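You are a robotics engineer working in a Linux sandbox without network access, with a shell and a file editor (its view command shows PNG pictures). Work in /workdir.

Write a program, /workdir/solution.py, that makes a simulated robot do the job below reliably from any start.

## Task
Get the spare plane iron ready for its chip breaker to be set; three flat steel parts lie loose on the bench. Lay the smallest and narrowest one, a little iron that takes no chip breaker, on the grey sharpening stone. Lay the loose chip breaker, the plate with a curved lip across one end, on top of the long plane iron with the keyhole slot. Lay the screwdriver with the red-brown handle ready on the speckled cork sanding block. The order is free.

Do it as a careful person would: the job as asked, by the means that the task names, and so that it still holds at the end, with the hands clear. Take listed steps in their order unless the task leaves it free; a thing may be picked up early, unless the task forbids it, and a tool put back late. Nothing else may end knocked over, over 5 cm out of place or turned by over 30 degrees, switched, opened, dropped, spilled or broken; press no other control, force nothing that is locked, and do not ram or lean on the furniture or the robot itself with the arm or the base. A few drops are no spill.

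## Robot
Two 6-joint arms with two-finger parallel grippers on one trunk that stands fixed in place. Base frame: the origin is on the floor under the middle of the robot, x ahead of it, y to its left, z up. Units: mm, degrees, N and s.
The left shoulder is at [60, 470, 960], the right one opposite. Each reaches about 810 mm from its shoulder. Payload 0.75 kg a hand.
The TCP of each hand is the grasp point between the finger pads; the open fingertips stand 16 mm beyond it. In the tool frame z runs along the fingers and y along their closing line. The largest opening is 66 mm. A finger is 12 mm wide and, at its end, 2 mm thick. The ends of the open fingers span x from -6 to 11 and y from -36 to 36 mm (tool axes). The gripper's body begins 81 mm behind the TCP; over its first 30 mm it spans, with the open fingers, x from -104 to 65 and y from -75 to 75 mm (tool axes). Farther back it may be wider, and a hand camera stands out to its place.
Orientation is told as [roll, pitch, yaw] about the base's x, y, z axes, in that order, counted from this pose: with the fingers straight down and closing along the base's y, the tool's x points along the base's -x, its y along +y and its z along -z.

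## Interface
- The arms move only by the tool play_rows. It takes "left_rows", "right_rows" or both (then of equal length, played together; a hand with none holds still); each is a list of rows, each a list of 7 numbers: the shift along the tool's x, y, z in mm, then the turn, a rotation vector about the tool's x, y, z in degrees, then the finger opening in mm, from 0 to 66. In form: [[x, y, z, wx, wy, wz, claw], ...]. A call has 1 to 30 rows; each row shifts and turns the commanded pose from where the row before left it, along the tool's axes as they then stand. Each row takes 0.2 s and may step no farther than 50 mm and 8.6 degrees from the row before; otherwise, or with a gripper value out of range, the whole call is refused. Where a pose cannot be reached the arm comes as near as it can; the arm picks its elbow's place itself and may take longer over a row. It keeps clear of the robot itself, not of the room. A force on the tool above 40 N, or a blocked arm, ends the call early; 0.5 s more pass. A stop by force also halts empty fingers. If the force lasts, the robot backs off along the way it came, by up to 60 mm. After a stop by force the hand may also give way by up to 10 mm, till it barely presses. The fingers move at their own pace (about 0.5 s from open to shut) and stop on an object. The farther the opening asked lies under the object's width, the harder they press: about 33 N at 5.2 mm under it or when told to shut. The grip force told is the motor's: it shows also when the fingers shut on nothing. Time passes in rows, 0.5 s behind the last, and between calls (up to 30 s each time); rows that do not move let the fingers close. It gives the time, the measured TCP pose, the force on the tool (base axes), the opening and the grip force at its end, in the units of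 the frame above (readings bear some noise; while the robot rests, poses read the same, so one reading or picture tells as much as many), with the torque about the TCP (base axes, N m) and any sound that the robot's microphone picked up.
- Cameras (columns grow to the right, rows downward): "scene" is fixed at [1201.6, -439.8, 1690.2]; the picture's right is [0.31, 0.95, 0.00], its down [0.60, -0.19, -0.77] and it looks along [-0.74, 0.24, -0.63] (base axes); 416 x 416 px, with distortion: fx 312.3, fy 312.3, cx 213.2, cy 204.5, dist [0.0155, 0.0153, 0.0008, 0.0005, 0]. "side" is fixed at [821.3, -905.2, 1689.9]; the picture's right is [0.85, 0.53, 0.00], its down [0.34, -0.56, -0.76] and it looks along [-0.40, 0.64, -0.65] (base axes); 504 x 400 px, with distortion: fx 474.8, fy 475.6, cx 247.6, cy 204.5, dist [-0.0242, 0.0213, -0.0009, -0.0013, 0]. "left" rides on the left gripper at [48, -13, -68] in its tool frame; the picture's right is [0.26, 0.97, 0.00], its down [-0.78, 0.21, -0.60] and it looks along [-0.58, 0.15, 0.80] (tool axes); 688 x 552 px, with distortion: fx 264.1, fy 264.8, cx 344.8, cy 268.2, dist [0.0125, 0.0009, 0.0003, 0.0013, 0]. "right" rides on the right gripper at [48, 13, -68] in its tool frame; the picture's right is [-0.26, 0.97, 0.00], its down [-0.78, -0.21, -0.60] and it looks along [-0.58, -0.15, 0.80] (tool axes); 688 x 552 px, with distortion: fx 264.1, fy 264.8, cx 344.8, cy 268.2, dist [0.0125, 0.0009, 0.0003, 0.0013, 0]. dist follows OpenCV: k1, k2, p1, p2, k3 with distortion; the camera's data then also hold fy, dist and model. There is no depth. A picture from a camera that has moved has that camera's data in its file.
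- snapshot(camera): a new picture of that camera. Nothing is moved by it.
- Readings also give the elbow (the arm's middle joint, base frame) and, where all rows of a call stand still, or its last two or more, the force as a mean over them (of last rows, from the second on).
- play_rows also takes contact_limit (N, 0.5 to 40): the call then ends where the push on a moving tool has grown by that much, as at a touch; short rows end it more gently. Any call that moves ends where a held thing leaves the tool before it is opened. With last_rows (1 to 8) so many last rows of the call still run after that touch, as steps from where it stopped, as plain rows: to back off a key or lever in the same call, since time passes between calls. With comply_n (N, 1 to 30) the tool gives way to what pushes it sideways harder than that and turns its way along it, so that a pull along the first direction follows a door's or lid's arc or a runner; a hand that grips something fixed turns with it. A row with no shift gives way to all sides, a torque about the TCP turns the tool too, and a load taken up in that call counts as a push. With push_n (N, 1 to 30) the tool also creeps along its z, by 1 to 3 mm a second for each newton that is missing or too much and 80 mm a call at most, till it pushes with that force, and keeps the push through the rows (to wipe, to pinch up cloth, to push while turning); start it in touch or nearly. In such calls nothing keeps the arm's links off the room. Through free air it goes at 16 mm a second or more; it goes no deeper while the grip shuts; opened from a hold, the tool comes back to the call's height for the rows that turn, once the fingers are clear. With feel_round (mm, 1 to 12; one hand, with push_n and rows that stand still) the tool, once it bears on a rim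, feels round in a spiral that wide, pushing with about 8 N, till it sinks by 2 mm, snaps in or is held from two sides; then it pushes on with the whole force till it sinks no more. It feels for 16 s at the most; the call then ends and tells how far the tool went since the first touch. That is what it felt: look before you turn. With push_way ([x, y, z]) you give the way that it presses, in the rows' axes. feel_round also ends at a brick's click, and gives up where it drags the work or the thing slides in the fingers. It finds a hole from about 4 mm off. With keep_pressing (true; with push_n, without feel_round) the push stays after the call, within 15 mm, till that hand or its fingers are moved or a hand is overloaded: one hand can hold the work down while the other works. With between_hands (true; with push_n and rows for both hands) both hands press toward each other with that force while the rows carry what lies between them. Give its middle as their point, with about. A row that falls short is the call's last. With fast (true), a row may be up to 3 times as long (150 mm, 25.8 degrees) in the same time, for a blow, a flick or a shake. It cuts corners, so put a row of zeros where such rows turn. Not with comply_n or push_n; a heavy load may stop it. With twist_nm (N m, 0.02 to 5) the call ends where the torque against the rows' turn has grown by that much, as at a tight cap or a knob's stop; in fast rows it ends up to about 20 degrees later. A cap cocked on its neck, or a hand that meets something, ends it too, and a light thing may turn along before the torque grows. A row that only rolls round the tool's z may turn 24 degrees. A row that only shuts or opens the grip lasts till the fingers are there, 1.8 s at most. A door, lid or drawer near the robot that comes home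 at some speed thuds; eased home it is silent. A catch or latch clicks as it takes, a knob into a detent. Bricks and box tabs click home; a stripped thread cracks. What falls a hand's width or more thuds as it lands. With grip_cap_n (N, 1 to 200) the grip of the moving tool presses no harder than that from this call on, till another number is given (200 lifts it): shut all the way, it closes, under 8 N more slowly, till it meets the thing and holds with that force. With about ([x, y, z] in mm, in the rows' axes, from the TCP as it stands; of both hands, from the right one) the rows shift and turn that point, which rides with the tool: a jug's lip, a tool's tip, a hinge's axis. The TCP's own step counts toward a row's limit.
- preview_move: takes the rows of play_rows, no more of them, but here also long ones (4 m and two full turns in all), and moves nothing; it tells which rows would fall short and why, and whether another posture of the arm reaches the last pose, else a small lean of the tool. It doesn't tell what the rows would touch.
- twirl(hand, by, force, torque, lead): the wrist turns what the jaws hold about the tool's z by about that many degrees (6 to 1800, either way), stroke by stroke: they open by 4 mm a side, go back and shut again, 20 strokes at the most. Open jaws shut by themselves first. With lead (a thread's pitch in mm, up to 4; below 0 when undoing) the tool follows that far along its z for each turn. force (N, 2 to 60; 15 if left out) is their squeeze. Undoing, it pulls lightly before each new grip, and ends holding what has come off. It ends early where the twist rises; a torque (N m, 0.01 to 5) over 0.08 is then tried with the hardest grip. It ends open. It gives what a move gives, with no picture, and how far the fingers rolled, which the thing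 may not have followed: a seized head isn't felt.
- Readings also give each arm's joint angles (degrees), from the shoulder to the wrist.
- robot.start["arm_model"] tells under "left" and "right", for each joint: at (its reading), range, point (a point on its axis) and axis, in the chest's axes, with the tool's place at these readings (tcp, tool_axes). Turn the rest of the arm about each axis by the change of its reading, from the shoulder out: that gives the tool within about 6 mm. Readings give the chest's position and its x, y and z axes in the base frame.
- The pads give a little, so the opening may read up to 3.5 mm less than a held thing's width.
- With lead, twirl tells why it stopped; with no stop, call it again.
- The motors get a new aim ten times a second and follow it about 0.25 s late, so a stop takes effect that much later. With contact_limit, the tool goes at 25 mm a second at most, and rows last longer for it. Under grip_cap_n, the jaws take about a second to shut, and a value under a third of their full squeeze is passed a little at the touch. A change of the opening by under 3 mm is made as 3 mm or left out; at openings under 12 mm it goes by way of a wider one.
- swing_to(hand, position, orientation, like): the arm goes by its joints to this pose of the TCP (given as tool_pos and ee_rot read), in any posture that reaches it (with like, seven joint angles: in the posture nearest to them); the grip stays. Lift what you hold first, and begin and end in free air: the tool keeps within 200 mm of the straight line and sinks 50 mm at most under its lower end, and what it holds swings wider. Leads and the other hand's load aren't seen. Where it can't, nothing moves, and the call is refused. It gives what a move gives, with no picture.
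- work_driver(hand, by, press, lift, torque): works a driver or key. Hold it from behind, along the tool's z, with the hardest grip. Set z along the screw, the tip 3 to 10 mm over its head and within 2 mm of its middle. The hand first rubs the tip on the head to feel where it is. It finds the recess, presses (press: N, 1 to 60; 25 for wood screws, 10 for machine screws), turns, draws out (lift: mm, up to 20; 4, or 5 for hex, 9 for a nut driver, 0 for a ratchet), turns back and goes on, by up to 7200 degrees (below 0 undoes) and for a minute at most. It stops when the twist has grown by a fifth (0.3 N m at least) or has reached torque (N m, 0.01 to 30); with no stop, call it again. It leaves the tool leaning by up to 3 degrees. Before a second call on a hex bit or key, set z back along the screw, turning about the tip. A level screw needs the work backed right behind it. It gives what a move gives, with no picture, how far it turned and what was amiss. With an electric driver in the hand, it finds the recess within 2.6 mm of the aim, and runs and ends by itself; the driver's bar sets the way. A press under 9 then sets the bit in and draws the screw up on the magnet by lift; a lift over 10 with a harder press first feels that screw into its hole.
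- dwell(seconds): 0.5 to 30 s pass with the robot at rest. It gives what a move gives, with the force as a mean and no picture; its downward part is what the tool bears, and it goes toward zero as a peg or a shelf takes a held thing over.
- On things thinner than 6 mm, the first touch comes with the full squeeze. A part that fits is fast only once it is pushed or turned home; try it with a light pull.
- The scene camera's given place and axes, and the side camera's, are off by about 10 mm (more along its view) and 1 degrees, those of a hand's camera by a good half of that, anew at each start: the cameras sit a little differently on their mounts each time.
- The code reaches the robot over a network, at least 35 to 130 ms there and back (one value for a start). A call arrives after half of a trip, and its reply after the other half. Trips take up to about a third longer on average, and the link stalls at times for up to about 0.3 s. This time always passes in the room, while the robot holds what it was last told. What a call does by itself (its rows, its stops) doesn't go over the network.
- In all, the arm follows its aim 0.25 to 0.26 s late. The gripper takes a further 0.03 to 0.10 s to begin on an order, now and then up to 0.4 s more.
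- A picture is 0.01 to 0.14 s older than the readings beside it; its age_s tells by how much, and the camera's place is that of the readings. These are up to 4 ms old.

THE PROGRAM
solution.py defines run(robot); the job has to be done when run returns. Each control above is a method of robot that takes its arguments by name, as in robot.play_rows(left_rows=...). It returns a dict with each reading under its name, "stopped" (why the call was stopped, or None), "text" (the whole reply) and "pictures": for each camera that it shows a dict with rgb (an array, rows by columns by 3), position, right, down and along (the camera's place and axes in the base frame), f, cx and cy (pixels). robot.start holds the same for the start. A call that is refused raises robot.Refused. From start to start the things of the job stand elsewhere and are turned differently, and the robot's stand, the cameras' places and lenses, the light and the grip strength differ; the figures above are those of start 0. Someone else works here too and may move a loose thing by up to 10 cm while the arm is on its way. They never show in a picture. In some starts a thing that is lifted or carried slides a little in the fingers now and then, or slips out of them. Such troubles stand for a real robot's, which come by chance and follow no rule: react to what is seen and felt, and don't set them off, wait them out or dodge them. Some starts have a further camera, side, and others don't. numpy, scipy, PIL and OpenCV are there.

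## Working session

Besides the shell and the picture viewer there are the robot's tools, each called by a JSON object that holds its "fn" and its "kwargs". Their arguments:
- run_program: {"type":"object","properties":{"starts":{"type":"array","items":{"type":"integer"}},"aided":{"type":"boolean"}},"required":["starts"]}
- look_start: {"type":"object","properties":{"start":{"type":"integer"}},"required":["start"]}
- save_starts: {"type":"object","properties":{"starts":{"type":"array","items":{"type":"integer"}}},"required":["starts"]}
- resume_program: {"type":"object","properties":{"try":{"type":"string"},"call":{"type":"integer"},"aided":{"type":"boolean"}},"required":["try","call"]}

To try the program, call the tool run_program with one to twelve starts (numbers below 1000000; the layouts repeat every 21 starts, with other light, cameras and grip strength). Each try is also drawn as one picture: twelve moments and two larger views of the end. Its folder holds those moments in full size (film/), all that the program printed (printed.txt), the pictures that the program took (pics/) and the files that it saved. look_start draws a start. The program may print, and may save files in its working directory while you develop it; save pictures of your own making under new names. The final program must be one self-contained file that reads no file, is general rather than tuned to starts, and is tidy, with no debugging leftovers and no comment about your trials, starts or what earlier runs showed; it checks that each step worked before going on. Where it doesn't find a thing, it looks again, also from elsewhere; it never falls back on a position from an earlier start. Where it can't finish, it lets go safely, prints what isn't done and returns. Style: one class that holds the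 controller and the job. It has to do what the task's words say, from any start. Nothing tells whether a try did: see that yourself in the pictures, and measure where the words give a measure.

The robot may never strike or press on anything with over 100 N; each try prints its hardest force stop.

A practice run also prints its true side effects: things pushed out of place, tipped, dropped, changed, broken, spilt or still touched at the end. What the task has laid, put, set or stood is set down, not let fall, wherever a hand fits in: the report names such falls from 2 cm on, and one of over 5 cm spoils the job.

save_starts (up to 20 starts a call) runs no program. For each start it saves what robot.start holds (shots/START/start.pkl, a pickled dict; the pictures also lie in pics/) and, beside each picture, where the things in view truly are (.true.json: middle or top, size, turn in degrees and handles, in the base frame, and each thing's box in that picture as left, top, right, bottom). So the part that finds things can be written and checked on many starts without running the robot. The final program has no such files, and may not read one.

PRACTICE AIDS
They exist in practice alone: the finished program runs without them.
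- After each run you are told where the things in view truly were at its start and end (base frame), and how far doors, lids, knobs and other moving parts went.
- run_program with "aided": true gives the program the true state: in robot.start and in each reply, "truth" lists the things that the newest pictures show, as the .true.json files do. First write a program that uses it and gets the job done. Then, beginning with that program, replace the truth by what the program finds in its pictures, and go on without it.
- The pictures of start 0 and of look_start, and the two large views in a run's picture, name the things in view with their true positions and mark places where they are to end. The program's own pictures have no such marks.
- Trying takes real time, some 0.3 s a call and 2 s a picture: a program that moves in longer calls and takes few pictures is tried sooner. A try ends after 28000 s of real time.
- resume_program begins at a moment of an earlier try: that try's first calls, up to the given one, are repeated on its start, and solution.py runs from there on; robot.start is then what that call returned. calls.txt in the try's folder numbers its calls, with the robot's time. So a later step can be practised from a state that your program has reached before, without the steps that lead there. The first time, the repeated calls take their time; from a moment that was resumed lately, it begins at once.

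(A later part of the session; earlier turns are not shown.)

```bash
cd /workdir && sed -n 700,1499p solution.py
```

```text
    pose = shift(*picture["position"])
    axes = np.array([picture["right"], picture["down"], picture["along"]]).T
    pose[:3, :3] = Rotation.from_matrix(axes).as_matrix()
    return pose


def make_view(picture, camera):
    """A picture with its camera's pose and lens, its colour channels and a mask of what is free to look at."""
    view = {key: picture[key] for key in ("rgb", "f", "cx", "cy")}
    view.update(fy=picture.get("fy", picture["f"]), dist=picture.get("dist", [0.0] * 5), camera=camera,
                channels=colour_channels(picture["rgb"]), free=np.zeros(picture["rgb"].shape[:2], np.uint8))
    view["free"][4:-4, 4:-4] = 1
    return view


def calibrate_mount(picture, mount, opening):
    """The camera's true pose in the tool frame, from the open fingertips in its picture, and the share that fits."""
    view, model = make_view(picture, mount), finger_edges(opening)
    normals = project_edges(view, np.eye(4), *model)[1]
    brightness = cv2.GaussianBlur(view["channels"][0], (0, 0), 2.5)
    offsets = combinations(*[np.arange(-16.5, 17, 1.5)] * 3)
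    pixels = project(view, model[0][::3] + offsets[:, None])
    steps = sample(brightness, pixels + normals[::3], 0) - sample(brightness, pixels - normals[::3], 0)
    start = shift(*offsets[np.minimum(steps, 0.2).mean(1).argmax()])
    pose, _, fits = fit_edges(view, "finger", model, start, [6, 6, 6, 0.5, 0.5, 0.5], (6, 4, 2, 1.5))
    return np.linalg.inv(pose) @ mount, fits.mean()


# ---------------------------------------------------------------- finding things

def inner_points(name):
    """Points well inside the thing's top, beside any holes."""
    if name == DRIVER:
        return np.array([(x, y, 12 + 0.07 * x) for x in range(14, 64, 4) for y in (-6, 0, 6)], float)
    x = np.repeat(np.linspace(-0.8, 0.85, 22) * HALF_SIZE[name][0], 2)
    width, z = (np.interp(x, *np.array(HALF_OUTLINE[name]).T[[0, i]]) for i in (1, 2))
    return np.c_[x, 0.62 * width * np.resize([-1, 1], len(x)), z]


def has_its_colour(view, name, pose):
    """Whether the surface at this pose stands out from the wood around it as the thing's does."""
    points, directions = along_sides(outline(name), 5.0)
    inside, around = (project(view, apply(pose, p))
                      for p in (inner_points(name), points + 9 * np.cross(directions, [0, 0, 1])))
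    inside, around = (p[sample(view["free"], p, 0) > 0] for p in (inside, around))
    if min(len(inside), len(around)) < 6:
        return name == LONG and len(around) >= 6  # the breaker may cover it
    brightness, warmth, redness = (np.median(sample(channel, inside)) - np.median(sample(channel, around))
                                   for channel in view["channels"])
    grain = np.median(np.hypot(*(sample(view["channels"][0], inside + e) - sample(view["channels"][0], inside - e)
                                 for e in 0.5 * np.eye(2))))
    if name == DRIVER:
        return redness > 0.18
    if name == CORK:
        return (brightness > 0.08 or redness > 0.06) and warmth > -0.15 and grain > 0.01
    if name == STONE:
        return warmth < -0.15 and grain > 0.01
    return (warmth < -0.03 or brightness > 0.3) and grain < 0.03


def groove_depth(view, name, pose):
    """How much a part's middle line stands out where it should be solid, as it does on the long iron's slot."""
    x = np.array(SOLID_X.get(name, []), float)[:, None]
    points = np.stack(np.broadcast_arrays(x, [-10, 0, 10], np.interp(x, *np.array(HALF_OUTLINE[name]).T[::2])), -1)
    pixels = project(view, apply(pose, points))
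    pixels = pixels[(sample(view["free"], pixels, 0) > 0).all(1)]
    if len(pixels) < 3:
        return 0.0
    brightness, warmth = (sample(channel, pixels) @ [-0.5, 1, -0.5] for channel in view["channels"][:2])
    return np.median(np.hypot(0.7 * brightness, 1.4 * warmth))


def refine(view, name, pose, slack, tilt, check_colour):
    """Fit a thing that lies within about slack of this pose. Gives its pose and how well it fits, from 0 to 1."""
    models = edges_seen(name, (np.linalg.inv(pose) @ view["camera"])[:3, 3])
    fits = [fit_model(view, name, model, pose, slack, tilt, check_colour) for model in models]
    return max(fits, key=lambda fit: fit[1])


def fit_model(view, name, model, pose, slack, tilt, check_colour):
    """Fit one edge model. It counts only if enough of it is in sight, both lengthwise and crosswise."""
    (points, directions), camera = model, (np.linalg.inv(pose) @ view["camera"])[:3, 3]
    if (sample(view["free"], project(view, apply(pose, points)), 0) > 0).mean() < 0.15:
        return pose, 0.0
    scale = view["f"] / np.linalg.norm(camera)
    widest = np.clip(slack * scale, 4, 30)
    finest = np.clip(1.6 * scale, 2, 5) if name == DRIVER else np.clip(1.1 * scale, 2, 3.5)
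    reaches = np.r_[widest, np.geomspace(widest, finest, 5)]
    sigma = [1.5 * slack, 1.5 * slack, slack, tilt / 3 if name == DRIVER else tilt, tilt, 0.7 * slack]
    fitted, in_sight, fits = fit_edges(view, name, model, pose, sigma, reaches)
    crosswise = np.abs(directions @ [0, camera[2], -camera[1]]) > 0.3 * np.linalg.norm(camera[1:])
    groups = in_sight & crosswise, in_sight & ~crosswise
    if in_sight.mean() < (0.2 if name == LONG else 0.33) or groups[0].sum() < 3 or groups[1].sum() < 14:
        return pose, 0.0
    change = step_between(pose, fitted)
    if np.linalg.norm(change[3:5]) > 4 * tilt or abs(change[2]) > 3 * slack:
        return pose, 0.0
    quality = min(np.mean([fits[group].mean() for group in groups]), 0.75 + 0.35 * in_sight.mean())
    if slack > 5 or quality < SURE_FIT:  # a sure fit just where it was expected needs no other proof
        if (groups[0].sum() < 7 or check_colour and not has_its_colour(view, name, fitted)
                or groove_depth(view, name, fitted) > 0.12):
            return pose, 0.0
    return fitted, quality


def likeness(name, channels, seen):
    """How much each pixel of a bench map looks like the thing rather than like the wood."""
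    light = seen & (channels[0] > np.percentile(channels[0][seen], 80) - 0.7)
    brightness, warmth, redness = (c - np.median(c[light]) for c in channels)
    if name == DRIVER:
        value = (redness - 0.1) / 0.2
    elif name == CORK:
        value = np.minimum(redness / 0.06, brightness / 0.25)
    else:
        value = (0.8 * np.maximum(brightness - 0.1, 0) - warmth / 0.22) * (brightness > -0.7)
    return np.where(seen, np.clip(value, -0.2, 1), 0.2).astype(np.float32)


def candidates(view, name, centre, span, count):
    """The likeliest poses of a thing on the bench within span of centre, by its colour and outline."""
    cell = 2.5
    corners = outline(name)[outline(name)[:, 0] > -12] if name == DRIVER else outline(name)
    radius = int(np.linalg.norm(corners[:, :2], axis=1).max() * 1.12 / cell) + 6
    xs, ys = (c + cell * np.arange(-(s // cell) - radius, s // cell + radius + 1) for c, s in zip(centre, span))
    x, y = np.meshgrid(xs, ys)
    plane = np.stack([x, y, np.full_like(x, BENCH_Z + corners[:, 2].mean())], -1)
    pixels = project(view, plane)
    rays = view["camera"][:3, 3] - plane
    seen = (sample(view["free"], pixels, 0) > 0) & (rays[..., 2] > 0.4 * np.linalg.norm(rays, axis=-1))
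    if seen.sum() < 300:
        return []
    like = likeness(name, [sample(cv2.GaussianBlur(c, (0, 0), 1), pixels) for c in view["channels"]], seen)
    best, best_yaw = -np.inf, 0
    for yaw, scale in itertools.product(range(0, 360 if name == DRIVER else 180, 6), (0.9, 1.0, 1.1)):
        body = np.zeros((2 * radius + 1,) * 2, np.uint8)
        polygon = apply(turn("z", yaw), corners)[:, :2] * scale / cell + radius
        cv2.fillPoly(body, [np.rint(8 * polygon).astype(np.int32)], 1, shift=3)
        rim = cv2.dilate(body, cv2.getStructuringElement(cv2.MORPH_ELLIPSE, (9, 9))) - body
        score = cv2.matchTemplate(like, (body / body.sum() - rim / rim.sum()).astype(np.float32), cv2.TM_CCORR)
        best, best_yaw = np.maximum(best, score), np.where(score > best, yaw, best_yaw)
    poses = []
    while len(poses) < count and best.max() > 0.2:
        row, column = np.unravel_index(best.argmax(), best.shape)
        poses.append(shift(xs[column + radius], ys[row + radius], BENCH_Z) @ turn("z", best_yaw[row, column]))
        best[max(row - 7, 0):row + 8, max(column - 7, 0):column + 8] = 0
    return poses


def best_fit(view, name, guesses, tilt, expected=None):
    """Refine one guess after another, each a pose and its slack, until one surely fits. A fit counts for less if it
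    lies far from the expected pose."""
    best = (None, 0.0)
    for guess, slack in guesses:
        lean = tilt if inclination(guess) < 1 else 8.0
        pose, quality = refine(view, name, guess, slack, lean, name == DRIVER or lies_on_bench(guess))
        if expected is not None:
            quality -= np.clip((np.linalg.norm(step_between(expected, pose)[:3] * [1, 1, 1.5]) - 6) / 130, 0, 0.1)
        best = max(best, (pose, quality), key=lambda fit: fit[1])
        if best[1] > SURE_FIT:
            break
    return best


def ways_to_lie(name, flat, poses):
    """The poses that a thing seen at about this place may have: on what lies there, or just beside it."""
    pose = resting(name, flat, poses)
    return [pose] if inclination(pose) < 1 else [pose, flat]


def detect(view, name, poses, centre, span, tilt):
    """Search the bench for a thing. Gives its pose and how well it fits."""
    variants = ([shift(x) for x in (0, -12, 12)] if name == DRIVER else
                turn("z", [0, 180]) if name in (SMALL, LONG, BREAKER) else [np.eye(4)])
    guesses = ((pose, slack) for flat in candidates(view, name, centre, span, 8) for slack in (7, 14)
               for variant in variants for pose in ways_to_lie(name, flat @ variant, poses))
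    if name == SMALL and STONE in poses:  # it hardly stands out from the stone
        on_stone = itertools.product(range(-42, 43, 14), (0, -13, 13), variants)
        guesses = itertools.chain(guesses, ((poses[STONE] @ shift(x, y, PLACE_HEIGHT[STONE]) @ variant, 9)
                                            for x, y, variant in on_stone))
    return best_fit(view, name, guesses, tilt)


def locate(view, name, poses, span, tilt):
    """Find a thing at or near the pose it had, else within span of it. Gives its pose or None."""
    expected = poses[name]
    guesses = [(expected, 5), (expected, 10), (expected, 18)]
    guesses += [(expected @ shift(x, y), 8) for x, y in ((-12, 0), (12, 0), (0, -12), (0, 12), (-24, 0), (24, 0))]
    best = best_fit(view, name, guesses, tilt, expected)
    if best[1] < GOOD_FIT and span:
        propped = ((expected @ shift(z=abs(pitch) / 2) @ turn("y", pitch), slack)
                   for pitch in (9, -9, 18, -18) for slack in (6, 14) if name not in (STONE, CORK))
        for pose, quality in (best_fit(view, name, propped, tilt),
                              detect(view, name, poses, expected[:2, 3], (span, span), tilt)):
            if quality > max(GOOD_FIT, best[1] + 0.1):
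                best = pose, quality
    return best[0] if best[1] > (FAIR_FIT if lies_on_bench(expected) else FAINT_FIT) else None


def locate_fallen(view, name, poses, tilt):
    """Find a part that fell near its known pose and may lean on other things. Gives its pose or None."""
    steps = sorted(itertools.product(range(-36, 37, 18), range(-48, 49, 12), (0, -18, 18)), key=np.linalg.norm)
    guesses = ((resting(name, poses[name] @ shift(x, y) @ turn("z", yaw), poses), 9) for x, y, yaw in steps)
    best = detect(view, name, poses, poses[name][:2, 3], (130, 130), tilt)
    if best[1] < SURE_FIT:
        best = max(best, best_fit(view, name, guesses, tilt + 3), key=lambda fit: fit[1])
    return best[0] if best[1] > GOOD_FIT else None


def mask(view, name, pose, whole):
    """Keep a thing that was found from lending its edges to others."""
    if whole:
        hide(view, apply(pose, outline(name) * [1.04, 0.9, 1]), 1)
    if name == STONE:
        hide(view, apply(pose, EDGES[name][0]), 2, filled=False)


def share_in_sight(view, name, pose):
    return (sample(view["free"], project(view, apply(pose, BULK[name])), 0) > 0).mean()


# ---------------------------------------------------------------- the controller and the job

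# Where the left hand looks from (the right one opposite): x, y, height over the bench, turn inward and tilt.
SURVEY_PLACES = ((380, 200, 265, 18, 5), (280, 290, 260, 5, 0), (450, 220, 250, 0, 25), (400, 60, 230, 35, 10),
                 (430, 340, 250, -10, 10))


class Job:
    """Steers by the hand cameras: every grip and release is made relative to the thing as that hand sees it.
    A step that fails raises RuntimeError; the hand then lets go safely and the part is tried afresh."""

    def __init__(self, robot):
        self.robot = robot
        self.reading = robot.start
        self.command = {}  # the pose that each arm was last told; a stop voids them
        self.claw = dict.fromkeys(HANDS, FULL_OPENING)
        self.offsets = np.zeros(12)  # from the joints' readings to their true angles
        self.doubt = OFFSET_DOUBT.copy()  # the offsets' covariance
        self.given_mount = {hand: np.linalg.inv(self.read_tool(hand)) @ camera_pose(robot.start["pictures"][hand])
                            for hand in HANDS}
        self.mount = {hand: (self.given_mount[hand], 0.0) for hand in HANDS}  # and how well it is calibrated
        self.hand = None  # the hand that is out over the bench
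        self.view = None  # its last picture
        self.sightings = {}  # how each thing was last seen, unless a hand has moved it since
        self.poses = {}  # where the things are, as far as known
        self.missing = set(SEARCH_ORDER)  # the things that have to be searched for
        self.fallen = set()  # the parts that left the fingers and were not seen since
        self.dropped = set()  # the parts that fell from a height and were not set down since
        self.first_sightings = {}
        self.moved = set()  # the parts that a hand has moved
        self.setbacks = 0  # the failed tries on a part as it lies now
        self.failed_grips = []  # and the grips that they had
        self.laid = {}  # how each part was seen on its target
        self.held = None  # the name of the part in the fingers and its pose in the tool frame

    # ------------------------------------------------------------ moving

    def read_tool(self, hand):
        pose = shift(*self.reading[hand + "_tool_pos"])
        pose[:3, :3] = Rotation.from_euler("xyz", self.reading[hand + "_ee_rot"], degrees=True).as_matrix()
        return pose @ FINGERS_DOWN

    def joints(self):
        """The working arm's joint angles as read."""
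        return inverse(self.hand, self.read_tool(self.hand))

    def tool(self):
        """Where the tool truly is, as far as known."""
        return forward(self.hand, self.joints() + self.offsets[JOINTS[self.hand]])

    def joints_for(self, tools):
        """The joint readings at which the tool truly has these poses."""
< truncated lines 273-519 >
...rip_pose(part, *option)
            self.failed_grips.append((hand, option, 6.0))
            if ready and (hand, option[0]) == (ready[0][0], ready[0][1][0]):
                return grip, spot
            self.use(hand)
            self.inspect(part, grip)
            self.failed_grips.pop()
            ready = [(hand, option, -2.0 * looks ** 3)]
        self.missing |= {part, JOBS[part]}
        raise RuntimeError("no hand finds a way to move it")

    def drag_clear(self, part):
        """Where a part is hard to grip as it lies, hook it with the shut fingertips and draw it to a better place."""
        as_it_lies = least_pick_cost(part, self.poses[part], self.obstacles(part)) + 8 * len(self.failed_grips)
        if as_it_lies < 25 or self.rests_on_target(part):
            return
        failed_drags = self.setbacks - len(self.failed_grips)
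        plans = [plan for plan in plan_drags(part, self.poses, self.front())[4 * max(failed_drags, 0):]
                 if plan[0] + 10 + 10 * failed_drags < as_it_lies]
        if not plans:
            return
        _, hand, start, end = plans[0]
        hook, way = np.linalg.inv(self.poses[part]) @ start, end @ np.linalg.inv(start)
        self.use(hand)
        self.inspect(part, shift(x=GRIP_X[part] - apply(hook, TIP)[0]) @ hook)
        self.claw[hand] = 0.0
        self.move(*(shift(z=height) @ self.poses[part] @ hook for height in (60, 27)), pace=10)
        if part == DRIVER:  # there is room beside it, whereas a slot has to be met exactly
            self.settle(shift(z=27) @ self.poses[part] @ hook)
        else:
            self.align(part, shift(z=27) @ hook, 2.0)
        start = self.poses[part] @ hook
        self.move(start, pace=4)
        self.move(start, way @ start, pace=5)
        self.move(shift(z=45) @ way @ start, pace=10)
        self.lose(part, way @ self.poses[part])
        self.survey([part])

    def finger_room(self, part, tool, *left_out):
        """How far each finger may stand off the part."""
        low, high = low_and_high(part, self.poses[part], self.obstacles(part, *left_out))
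        gaps = free_gaps(tool, GRIP_WIDTH[part] / 2, np.vstack([low, high]) if part == SMALL else high)
        return np.clip(gaps / 2, LEAST_ROOM[part], min(10, (FULL_OPENING - GRIP_WIDTH[part]) / 2))

    def align(self, part, grip, tolerance):
        """Bring the hand to this pose in the part's frame, as the pictures show it."""
        for _ in range(4):
            self.settle(self.poses[part] @ grip, tolerance / 2)
            before = self.poses[part]
            if part not in self.observe(part) or np.linalg.norm(before[:3, 3] - self.poses[part][:3, 3]) > 20:
                raise RuntimeError("it has moved")
            error = step_between(self.poses[part] @ grip @ shift(*TIP), self.tool() @ shift(*TIP))
            if abs(error[1]) < tolerance and np.linalg.norm(error[:3]) < 5 and np.linalg.norm(error[3:]) < 3.5:
                return
            self.move(self.poses[part] @ grip, pace=10)

    def descend(self, part, grip, depth, room):
        """Lower the fingers to this grip, telling them to go deeper until they are there or stand on the bench."""
        height = np.inf
        for _ in range(4):
            self.move(self.poses[part] @ shift(z=-depth) @ grip, pace=4)
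            if part not in self.observe(part):
                raise RuntimeError("it has moved")
            error = apply(np.linalg.inv(self.poses[part]) @ self.tool(), TIP) - apply(grip, TIP)
            if abs(error[1]) > room + 2 or abs(error[0]) > 20:
                raise RuntimeError("the fingers are not beside it")
            if error[2] < (DOWN_Z[part] if error[2] < height - 0.7 else DOWN_Z[part] + 1.5):
                return
            height, depth = error[2], depth + 3
        raise RuntimeError("the fingers don't get down beside it")

    def grasp(self, part, grip):
        """Lower the open fingers beside the part, close them on it and see how it sits."""
        self.move(shift(z=55) @ self.poses[part] @ grip, pace=15)
        for height, loosest in ((40, 6.0), (HOVER_Z[part], 2.5)):
            room = self.finger_room(part, self.poses[part] @ grip)
            self.claw[self.hand] = GRIP_WIDTH[part] + room.sum()
            hover = shift(z=height) @ grip @ shift(y=(room[1] - room[0]) / 2)
            self.move(self.poses[part] @ hover, pace=8)
            self.align(part, hover, np.clip(room.min() * loosest / 5, loosest / 3.5, loosest))
        grip = shift(z=-HOVER_Z[part]) @ hover
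        beside = free_gaps(self.poses[part] @ grip, GRIP_WIDTH[part] / 2, self.obstacles(part))
        if part == BREAKER and (beside < room + 3).any():
            self.descend(part, shift(z=3.5) @ grip, 0.0, room.max())
        else:
            self.descend(part, grip, PRESS_Z[part], room.max())
        in_tool = np.linalg.inv(self.tool()) @ self.poses[part]
        self.set_fingers(0)
        self.held = part, shift(y=-in_tool[1, 3]) @ in_tool
        del self.sightings[part]
        self.check_grip()
        if part == SMALL and part not in self.moved:  # it may lie with an edge under the long iron
            raised = shift(z=2) @ self.tool()
            out = way_out(part, self.poses[part], self.front(), self.obstacles(part))
            if out[:2, 3].any():
                self.move(raised, out @ raised, pace=5)
        self.look()
        self.refit_held()

    def check_grip(self):
        if not LEAST_GRIP[self.held[0]] < self.opening() < GRIP_WIDTH[self.held[0]] + 4:
            raise RuntimeError("it isn't in the fingers")

    # ------------------------------------------------------------ laying it down

    def carrying_height(self, goal):
        """The fingertips' height at which the held part just clears what lies on its way to this tool pose."""
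        (part, in_tool), tool = self.held, self.tool()
        way = np.linspace(*((pose @ in_tool)[:2, 3] for pose in (tool, goal)), 12)
        obstacles = self.obstacles(part)
        near = np.linalg.norm(obstacles[:, None, :2] - way, axis=-1).min(1) < 100
        lowest = BENCH_Z + PLACE_HEIGHT[CORK if part == DRIVER else STONE]
        ground = max(lowest, self.poses[part][2, 3], *obstacles[near, 2])
        return ground + 20 + apply(goal, TIP)[2] - (goal @ in_tool)[2, 3]

    def way_to(self, goal, above=0.0):
        """Tool poses that lift the held part gently and bring it to over this tool pose, and this much higher.
        On the way it stays over the bench, and so low that it can't fall far."""
        (part, in_tool), start, height = self.held, self.tool(), self.carrying_height(goal)
        rise = max(height - apply(start, TIP)[2], 0)
        inward = max(self.front() + EDGE_MARGIN - (start @ in_tool)[0, 3], 0)
        stops = [shift(x=inward, z=rise) @ start, at_height(goal, height + above)]
        if part == SMALL:
            stops[1:1] = rim_crossing(self.hand, *stops, in_tool, self.poses[STONE])
        legs = [path_over(self.hand, *leg, 30) for leg in zip(stops, stops[1:])]
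        return [*line(start, shift(z=min(rise, 10)) @ start, 5), shift(z=rise) @ start, *itertools.chain(*legs)]

    def goal_on_target(self):
        """The best tool pose for laying the held part on its target, in the target's frame."""
        part, grip = self.held[0], np.linalg.inv(self.held[1])
        cost, index = plan_goal(self.hand, part, grip[None], self.poses[JOBS[part]], self.obstacles(part, JOBS[part]))
        if not np.isfinite(cost[0]):
            raise RuntimeError(f"the {JOBS[part]} is out of this hand's reach")
        return GOALS[part][0][index[0]] @ grip

    def viewpoints(self, target, goal):
        """Places around the goal, best first, from where the held part and the fingers hide least of the target:
        each a tool pose and a height above the way there."""
        x, y, above = combinations(range(-100, 101, 20), range(-100, 101, 20), (5, 25)).T
        tools = shift(x, y) @ goal
        raised = within_reach(self.hand, at_height(tools, self.carrying_height(goal) + above))
        edges = apply(self.view["tool"] @ np.linalg.inv(raised) @ self.poses[target], EDGES[target][0])
        in_sight = sample(cv2.erode(self.view["free"], np.ones((25, 25), np.uint8)), project(self.view, edges), 0)
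        all_edges, ends = in_sight.mean(1), in_sight[:, np.abs(EDGES[target][1][:, 0]) < 0.9].mean(1)
        (part, in_tool), obstacles = self.held, self.obstacles(self.held[0])
        detour = np.hypot(x, y) + np.linalg.norm(tools[:, :2, 3] - self.tool()[:2, 3], axis=1)
        over_rim = distances(part, raised @ in_tool, obstacles[obstacles[:, 2] > BENCH_Z + 15]).min(1, initial=99) < 8
        merit = (np.minimum(all_edges, 0.75) - excess(0.4 - all_edges, 0.3) + 0.5 * np.minimum(ends, 0.6)
                 - detour / 400 - above / 400 - (0.5 if part == SMALL else 0.1) * over_rim
                 - 0.06 * strain(self.hand, raised) - excess(self.front() + 35 - (raised @ in_tool)[:, 0, 3], 15))
        chosen = []
        for index in np.argsort(-merit)[:120]:
            if all(np.hypot(x[index] - x[i], y[index] - y[i]) > 50 for i in chosen):
                chosen.append(index)
        return [(tools[index], above[index]) for index in chosen[:3]]

    def aim(self):
        """Find the held part's target afresh. Gives the pose that the part is to have on it."""
        target = JOBS[self.held[0]]
        for viewpoint in self.viewpoints(target, self.poses[target] @ self.goal_on_target()):
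            self.move(*self.way_to(*viewpoint))
            self.check_grip()
            if target in self.observe(target, 130):
                return self.poses[target] @ self.goal_on_target() @ self.held[1]
        self.missing.add(target)
        raise RuntimeError(f"the {target} isn't where it was")

    def set_down(self, pose):
        """Carry the held part to this pose, let go and draw the hand back."""
        goal = pose @ np.linalg.inv(self.held[1])
        way = self.way_to(goal)
        self.move(*way, *line(way[-1], shift(z=7) @ goal, 8))
        self.settle(shift(z=7) @ goal, PLACE_TOLERANCE[self.held[0]])
        self.move(shift(z=-3) @ goal, pace=3.5)
        self.check_grip()
        self.let_go()

    def let_go(self):
        """Open the fingers as far as there is room, and lift them clear."""
        (part, in_tool), tool = self.held, self.tool()
        self.poses[part], self.held = levelled(tool @ in_tool), None
        self.dropped.discard(part)
        self.set_fingers(GRIP_WIDTH[part] + 2 * min(self.finger_room(part, tool, JOBS[part]).min() + 2, 7))
        self.move(shift(z=35) @ self.tool(), pace=8)

    def lose(self, part, pose):
        """A part was left to itself at about this pose, and has to be searched for."""
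        self.poses[part] = resting(part, pose, self.poses)
        if pose[2, 3] > BENCH_Z + PLACE_HEIGHT[JOBS[part]] + 15:
            self.dropped.add(part)
        self.sightings.pop(part, None)
        self.fallen.add(part)
        self.missing.add(part)
        self.lies_anew(part)

    def lies_anew(self, part):
        """Forget the setbacks with a part that now lies elsewhere."""
        self.moved.add(part)
        self.setbacks, self.failed_grips = 0, []

    def rests_on_target(self, part):
        """Whether a part lies level on its target's top, as both were last seen."""
        target = JOBS[part]
        relative = np.linalg.inv(self.poses[target]) @ self.poses[part]
        room = HALF_SIZE[target] - (0, 15 if part == BREAKER else 0)
        return bool((np.abs(apply(relative, FOOTING[part])[:, :2]) < room).all()
                    and abs(relative[2, 3] - PLACE_HEIGHT[target]) < 10 and inclination(relative) < 12)

    # ------------------------------------------------------------ the job

    def transfer(self, part):
        """Move a part to its target, or to a spot from where it can be brought there. Tells whether it is in place."""
        self.survey([part, JOBS[part]])
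        self.drag_clear(part)
        grip, spot = self.approach(part)
        if part in self.dropped or not self.rests_on_target(part):
            self.grasp(part, grip)
            self.set_down(self.aim() if spot is None else shift(z=self.poses[part][2, 3] - BENCH_Z) @ spot)
            self.lies_anew(part)
            self.inspect(part, grip)
        self.laid[part] = self.sightings[part]
        self.survey([JOBS[part]])
        return self.rests_on_target(part)

    def recover(self):
        """After a failed step: put a held part back where it was taken, and lift the open hand clear."""
        if self.held and self.opening() > LEAST_GRIP[self.held[0]]:
            self.set_down(self.poses[self.held[0]])
        elif self.held:
            (part, in_tool), self.held = self.held, None
            self.lose(part, self.tool() @ in_tool)
        tool = self.tool()
        self.move(shift(z=max(BENCH_Z + 60 - apply(tool, TIP)[2], 0)) @ tool, pace=10)

    def still_in_place(self, part):
        """Look at a laid part again, from where it was seen to be in place."""
        hand, q, _ = self.laid[part]
        self.use(hand)
        self.look_from(forward(hand, q + self.offsets[JOINTS[hand]]), part)
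        change = step_between(sighted(self.laid[part], self.offsets), self.poses[part])
        self.survey([JOBS[part]])
        return np.linalg.norm(change[:3]) < 8 and abs(change[5]) < 5 or self.rests_on_target(part)

    def attempt(self, step, *arguments):
        """Take a step. Gives what it gives, or None where it failed."""
        try:
            return step(*arguments)
        except (RuntimeError, ValueError, self.robot.Refused) as trouble:
            print(f"{step.__name__} failed: {trouble}")
            return None

    def work_on(self, part):
        """Try a part until it is in place. Tells whether it is."""
        self.setbacks, self.failed_grips = 0, []
        for _ in range(ATTEMPTS):
            in_place = None if self.held else self.attempt(self.transfer, part)
            if in_place is None:
                self.setbacks += 1
                self.attempt(self.recover)
            if in_place or self.setbacks == PATIENCE:
                return bool(in_place)
        return False

    def run(self):
        """Lay the three parts, make sure that they still lie so, and park the hands."""
        for hand in HANDS:
            self.swing(hand, PARK[hand])
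        self.attempt(self.survey, SEARCH_ORDER)
        placed = [part for part in JOBS if self.work_on(part)]
        undone = []
        for part in JOBS:
            in_place = part in placed and (part == placed[-1] or self.attempt(self.still_in_place, part))
            if not (in_place or self.work_on(part)):
                undone.append(part)
        if self.held:
            self.attempt(self.let_go)
        self.attempt(self.use, None)
        print("not done: " + ", ".join(undone) if undone else "done")


def run(robot):
    Job(robot).run()
```

```bash
cd /workdir && ls runs/035_start2011/pics | grep png | tail -50 | tr '\n' ' '; echo; ls dev; sed -n 970,1222p solution.py
```

```text
091_right.png 095_right.png 100_right.png 103_right.png 105_right.png 107_right.png 110_right.png 118_right.png 122_left.png 125_left.png 128_left.png 131_left.png 133_left.png 138_left.png 141_left.png 146_right.png 149_left.png 152_left.png 155_left.png 158_left.png 160_left.png 162_left.png 165_left.png 171_left.png 175_right.png 177_right.png 179_right.png 183_left.png 185_left.png 193_left.png 199_left.png 205_left.png 208_left.png 212_left.png 214_left.png 218_left.png 220_left.png 224_right.png 228_left.png 231_right.png 234_left.png 237_left.png 241_right.png 244_left.png 247_left.png 251_right.png 254_left.png 258_right.png 260_right.png 262_right.png 
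ba.py
build.sh
dbg.py
e.py
ed.py
ev.sh
exp_collect.py
exp_flip.py
exp_head.py
fing.py
fing2.py
fing3.py
fit.py
geo.py
kin.py
lay.py
lg.sh
lib.py
mont.py
mounts.py
orth.py
pm.py
st.py
summ.py
sv.py
t1.py
t10.py
t11.py
t12.py
t13.py
t14.py
t15.py
t16.py
t17.py
t18.py
t19.py
t2.py
t20.py
t21.py
t22.py
t23.py
t24.py
t25.py
t26.py
t27.py
t28.py
t29.py
t3.py
t30.py
t31.py
t32.py
t33.py
t34.py
t35.py
t36.py
t37.py
t38.py
t39.py
t4.py
t40.py
t41.py
t42.py
t43.py
t44.py
t45.py
t46.py
t47.py
t5.py
t6.py
t7.py
t8.py
t9.py
tplan.py
    def joints_for(self, tools):
        """The joint readings at which the tool truly has these poses."""
        return inverse(self.hand, within_reach(self.hand, tools)) - self.offsets[JOINTS[self.hand]]

    def opening(self):
        return self.reading[self.hand + "_gripper_width"]

    def swing(self, hand, pose):
        """Go to a pose as read, by the joints. This also makes the commanded pose known."""
        pose = within_reach(hand, pose)
        angles = Rotation.from_matrix((pose @ FINGERS_DOWN)[:3, :3]).as_euler("xyz", degrees=True)
        try:
            self.reading = self.robot.swing_to(hand=hand, position=pose[:3, 3].tolist(), orientation=angles.tolist(),
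                                               like=list(self.reading[hand + "_joint angles"]))
        except self.robot.Refused:
            pose = self.read_tool(hand)
        self.command[hand] = pose

    def play(self, joint_commands, retries=2):
        """Command these joint angles one after the other, and come to rest. Friction alone can trip the force stop
        of a stretched arm, so the way is taken up again after one."""
        hand, rows = self.hand, []
        for q in joint_commands:
            pose = forward(hand, q)
            step = step_between(self.command[hand], pose)
            for remaining in range(int(max(np.linalg.norm(step[:3]) / 45, np.linalg.norm(step[3:]) / 8)) + 1, 0, -1):
                step = step_between(self.command[hand], pose) / remaining
                rows.append([*step.tolist(), self.claw[hand]])
                self.command[hand] = self.command[hand] @ step_pose(step)
        rows.append([0.0] * 6 + [self.claw[hand]])
        for first in range(0, len(rows), 30):
            self.reading = self.robot.play_rows(**{hand + "_rows": rows[first:first + 30]})
            trouble = self.reading["stopped"] or "out of reach" in self.reading["text"] and "a pose was out of reach"
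            if trouble:
                self.command.clear()
                self.swing(hand, shift(z=20) @ self.read_tool(hand))
                if "force" not in trouble or not retries:
                    raise RuntimeError(trouble.partition(";")[0])
                reached = np.abs(np.reshape(joint_commands, (-1, 6)) - self.joints()).max(1)
                return self.play(joint_commands[reached.argmin() if len(reached) else 0:], retries - 1)

    def set_fingers(self, opening):
        self.claw[self.hand] = float(np.clip(opening, 0, FULL_OPENING))
        self.play([])

    def move(self, *waypoints, pace=30.0):
        """Go through the waypoints in straight lines, with the commands leading the joints against friction."""
        path = [self.tool()]
        for goal in waypoints:
            path += line(path[-1], goal, pace)
        joints = self.joints_for(np.array(path))
        lead, anchor, commands = inverse(self.hand, self.command[self.hand]) - joints[0], joints[0], []
        for q in joints[1:]:
            moved = np.abs(q - anchor) > 0.1
            lead = np.where(moved, np.where(q < anchor, *friction_leads(q)), lead)
            anchor = np.where(moved, q, anchor)
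            commands.append(q + lead)
        self.play(commands)

    def settle(self, goal, tolerance=1.0):
        """Work off what friction has left of the fingertips' way to the goal, sparing the sticky shoulder."""
        hand, weights = self.hand, np.array([0.6, 1, 1, 1.2, 1.0, 1.0])
        goal = forward(hand, self.joints_for(goal)) @ shift(*TIP)

        def miss(q):
            return weights * step_between(goal, forward(hand, q) @ shift(*TIP))

        for _ in range(4):
            q = self.joints()
            error, slopes = -miss(q), slopes_of(miss, q)
            if np.linalg.norm(error[:3]) < tolerance and np.linalg.norm(error[3:]) < 2.5 * tolerance:
                return
            change = np.linalg.solve(slopes.T @ slopes + np.diag([0.3, 8, 0.5, 0.3, 0.3, 0.1]), slopes.T @ error)
            lead = inverse(hand, self.command[hand]) - q
            back, ahead = friction_leads(q)
            pushed = change + np.where(change > 0, np.maximum(lead, ahead), np.minimum(lead, back))
            self.play([q + np.where(np.abs(change) * np.linalg.norm(slopes, axis=0) > 0.3, pushed, lead)])

    def travel(self, goal):
        """With an empty hand: up, over and down to the goal."""
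        goal = within_reach(self.hand, goal, EASY_REACH)
        ends = [at_height(pose, max(BENCH_Z + 70, apply(pose, TIP)[2])) for pose in (self.tool(), goal)]
        self.claw[self.hand] = FULL_OPENING
        self.move(*path_over(self.hand, *ends, 38), goal, pace=38)

    def use(self, hand):
        """Bring the other hand out of this one's way."""
        if self.hand not in (None, hand):
            self.travel(PARK[self.hand])
        if hand and hand not in self.command:
            self.swing(hand, PARK[hand])
        self.hand = hand

    # ------------------------------------------------------------ looking

    def look(self):
        """A picture from the hand's camera, with the fingers masked."""
        hand = self.hand
        picture = self.robot.snapshot(camera=hand)["pictures"][hand]
        if self.held is None and self.mount[hand][1] < 0.88:
            self.mount[hand] = max(self.mount[hand], calibrate_mount(picture, self.given_mount[hand], self.opening()),
                                   key=lambda fit: fit[1])
        tool = self.tool()
        self.view = dict(make_view(picture, tool @ self.mount[hand][0]), tool=tool)
        for hull in finger_hulls(self.opening()):
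            hide(self.view, apply(tool, hull), 3)
        return self.view

    def learn(self, mismatch, noise):
        """Correct the joints' offsets by a mismatch that depends on them. A gross one counts for little."""
        error, slopes = mismatch(self.offsets), slopes_of(mismatch, self.offsets)
        spread, noise = slopes @ self.doubt @ slopes.T, np.diag(noise ** 2)
        noise *= 1 + (error @ np.linalg.solve(spread + noise, error) / 4) ** 2
        gain = self.doubt @ slopes.T @ np.linalg.inv(spread + noise)
        self.offsets -= gain @ error
        self.doubt -= gain @ slopes @ self.doubt

    def note(self, name, pose):
        """Keep a pose fitted in the last picture. The joints' offsets are learnt from things that lie flat on the
        bench and from things that were seen before."""
        old, new = self.sightings.get(name), (self.hand, self.joints(), np.linalg.inv(self.view["tool"]) @ pose)
        distance = np.linalg.norm(new[2][:3, 3])
        if name not in {DRIVER} | self.fallen and lies_on_bench(self.poses.get(name, shift(z=BENCH_Z))):
            self.learn(lambda offsets: lean_and_height(sighted(new, offsets)),
                       [1, 1, 2] + distance / np.r_[200, 200, 50])
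        if old:
            distance = np.hypot(distance, np.linalg.norm(old[2][:3, 3]))
            self.learn(lambda offsets: step_between(sighted(old, offsets), sighted(new, offsets))[[0, 1, 5]],
                       [1.5, 1.5, 0.6] + distance / np.r_[60, 60, 350])
        self.sightings[name] = new
        self.first_sightings.setdefault(name, new)
        self.missing.discard(name)
        self.fallen.discard(name)

    def tilt_doubt(self):
        """How far things may seem to lean in the next picture."""
        slopes = slopes_of(lambda q: np.degrees(forward(self.hand, q)[:3, 2]), self.joints())
        return np.sqrt(np.trace(slopes @ self.doubt[JOINTS[self.hand], JOINTS[self.hand]] @ slopes.T)) + 1.0

    def identify(self, spans):
        """Fit these things in the last picture, each within its span of where it was, a missing one anywhere."""
        view, found, tilt = self.view, {}, self.tilt_doubt()
        known = sorted((name for name in SEARCH_ORDER if name in self.poses), key=lambda name: name == LONG)
        for name in known + [name for name in SEARCH_ORDER if name not in known]:
            if name not in spans:
                continue
            poses, pose = {**self.poses, **found}, None
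            if name in self.fallen:
                pose = locate_fallen(view, name, poses, tilt)
            elif name in self.poses:
                pose = locate(view, name, poses, spans[name], tilt)
            if pose is None and name in self.missing:
                pose, quality = detect(view, name, poses, (510, 0.28 * SHOULDER[self.hand][1]), (290, 430), tilt)
                pose = pose if quality > GOOD_FIT else None
            if pose is not None:
                found[name] = pose
                mask(view, name, pose, name in JOBS or name not in self.poses)
        self.update(found)
        return set(found)

    def update(self, found):
        """Take in the poses found in the last picture. The joints' offsets drift, so some doubt comes back."""
        self.doubt += 0.02 * (OFFSET_DOUBT - self.doubt)
        for name, pose in found.items():
            self.note(name, pose)
        self.poses.update({name: levelled(sighted(seen, self.offsets)) for name, seen in self.sightings.items()})

    def observe(self, wanted, span=0.0):
        """Look for a thing where it is expected, or within span of there, and follow the things around it.
        Gives the names of those found."""
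        view, spans = self.look(), {}
        if self.held:
            self.refit_held()
        for name in set(self.poses) - self.missing - {self.held and self.held[0]}:
            in_sight = share_in_sight(view, name, self.poses[name])
            if in_sight > 0.25 and np.linalg.norm(self.poses[name][:2, 3] - view["tool"][:2, 3]) < 200:
                spans[name] = 120 * (in_sight > 0.6)
        return self.identify({**spans, wanted: span})

    def refit_held(self):
        """Follow the held part as it slides in the fingers, and mask it in the picture."""
        (part, in_tool), tool = self.held, self.view["tool"]
        for slack, tilt, needed in ((3, 3, FAIR_FIT), (8, 6, GOOD_FIT)):
            pose, quality = refine(self.view, part, tool @ in_tool, slack, tilt, False)
            if quality > needed:
                self.held = part, np.linalg.inv(tool) @ pose
            if quality > GOOD_FIT:
                break
        rim = np.vstack([BULK[part], BULK[part] - [0, 0, 4]])
        hide(self.view, apply(tool @ self.held[1], rim), 3)

    def lookouts(self, names):
        """Hands and tool poses to search from: towards where these things were last, then all round the bench."""
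        for name in sorted(self.missing & set(names) & set(self.poses)):
            place = self.poses[name][:3, 3]
            hand = min(HANDS, key=lambda hand: np.linalg.norm(place - SHOULDER[hand]) - 200 * (hand == self.hand))
            yield hand, hand_pose(*place[:2], BENCH_Z, bearing(hand, place), 22) @ shift(z=-200)
        hands = sorted(HANDS, key=lambda hand: hand != self.hand)
        for (x, y, height, inward, tilt), hand in itertools.product(SURVEY_PLACES, hands):
            side = np.sign(SHOULDER[hand][1])
            yield hand, hand_pose(x, side * y, BENCH_Z + height, -side * inward, tilt)

    def survey(self, names):
        """Search from one place after another until these things are found. After setbacks it begins elsewhere."""
        lookouts, first = list(self.lookouts(names)), 2 * max(self.setbacks - 1, 0)
        for hand, tool in lookouts[first:] + lookouts[:first]:
            if not self.missing & set(names):
                return
            self.use(hand)
            self.travel(tool)
            view = self.look()
            self.identify({name: 120 * (name in self.missing or share_in_sight(view, name, self.poses[name]) > 0.6)
                           for name in SEARCH_ORDER})
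        if self.missing & set(names):
            raise RuntimeError("can't find the " + " and the ".join(sorted(self.missing & set(names))))

    # ------------------------------------------------------------ taking a part

    def front(self):
        """How near to the robot the bench surely comes between the arms, judged by what lay on it at first."""
        return min((apply(sighted(seen, self.offsets), outline(name) * (name in (LONG, BREAKER)))[:, 0].min()
                    for name, seen in self.first_sightings.items() if name != DRIVER))

    def obstacles(self, *left_out):
        return obstacle_points(self.poses, *left_out)

    def look_from(self, tool, part):
        """Go to this tool pose and find the part. One that seems to lie on its target proves nothing unless the
        target is seen too."""
        self.travel(tool)
        found = self.observe(part, 130)
        if part not in found:
            self.missing.add(part)
            raise RuntimeError("it isn't where it was")
        if self.rests_on_target(part) and JOBS[part] not in found:
            self.missing.add(JOBS[part])

    def inspect(self, part, grip):
        """Look at a part from well short of this grip on it."""
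        self.look_from(shift(z=15) @ self.poses[part] @ grip @ shift(z=-60), part)

    def approach(self, part):
        """Plan the part's move and look at it from there, until the plan stands. Gives the grip and a relay spot."""
        ready = []
        for looks in range(1, 5):
            cost, hand, option, spot = plan(part, self.poses, self.front(), self.failed_grips + ready)
            if not np.isfinite(cost):
                break
            grip = grip_pose(part, *option)
            self.failed_grips.append((hand, option, 6.0))
            if ready and (hand, option[0]) == (ready[0][0], ready[0][1][0]):
                return grip, spot
            self.use(hand)
```

```bash
cd /workdir && cat dev/mont.py; cat dev/build.sh; ls src; python3 - <<'E'
from PIL import Image, ImageDraw
import glob
fs=['171_left','175_right','177_right','179_right','183_left','185_left','193_left','199_left','205_left','208_left','212_left','214_left','218_left','220_left','224_right','228_left','231_right','234_left','237_left','241_right','244_left','247_left','251_right','254_left','258_right']
W,H=344,276
im=Image.new('RGB',(W*5,H*5))
for i,f in enumerate(fs):
    a=Image.open(f'runs/035_start2011/pics/{f}.png').convert('RGB').resize((W,H))
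    ImageDraw.Draw(a).text((4,4),f,fill=(255,255,0))
    im.paste(a,((i%5)*W,(i//5)*H))
im.save('tmp/m2011.png')
E
```

```text
import pickle,sys,cv2,numpy as np
def mont(ims,cols,sz):
    out=[]
    for im in ims:
        h,w=im.shape[:2]; s=min(sz[0]/w,sz[1]/h)
        r=cv2.resize(im,(int(w*s),int(h*s)),interpolation=cv2.INTER_CUBIC if s>1 else cv2.INTER_AREA)
        c=np.zeros((sz[1],sz[0],3),np.uint8); c[:r.shape[0],:r.shape[1]]=r; out.append(c)
    while len(out)%cols: out.append(np.zeros_like(out[0]))
    return np.vstack([np.hstack(out[i:i+cols]) for i in range(0,len(out),cols)])
if __name__=='__main__':
    cam=sys.argv[1]; ss=[int(a) for a in sys.argv[3:]]
    ims=[]
    for s in ss:
        st=pickle.load(open(f'shots/{s}/start.pkl','rb'))
        im=st['pictures'][cam]['rgb'][:,:,::-1].copy()
        cv2.putText(im,str(s),(5,20),0,0.7,(0,255,255),2); ims.append(im)
    h,w=ims[0].shape[:2]
    cv2.imwrite(sys.argv[2],mont(ims,4 if cam=='scene' else 3,(w,h)))
#!/bin/bash
cd /workdir; cat src/[a-z]_*.py > solution.py
[ "$1" = final ] || sed "s/^DROPS=0/DROPS=${1:-0}/" dev/dbg.py >> solution.py
python -c "import ast;ast.parse(open('solution.py').read())" && python -c "import sys; sys.dont_write_bytecode=True; import solution"; wc -l solution.py
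a_head.py
b_things.py
c_plan.py
d_vision.py
e_find.py
m_job.py
```

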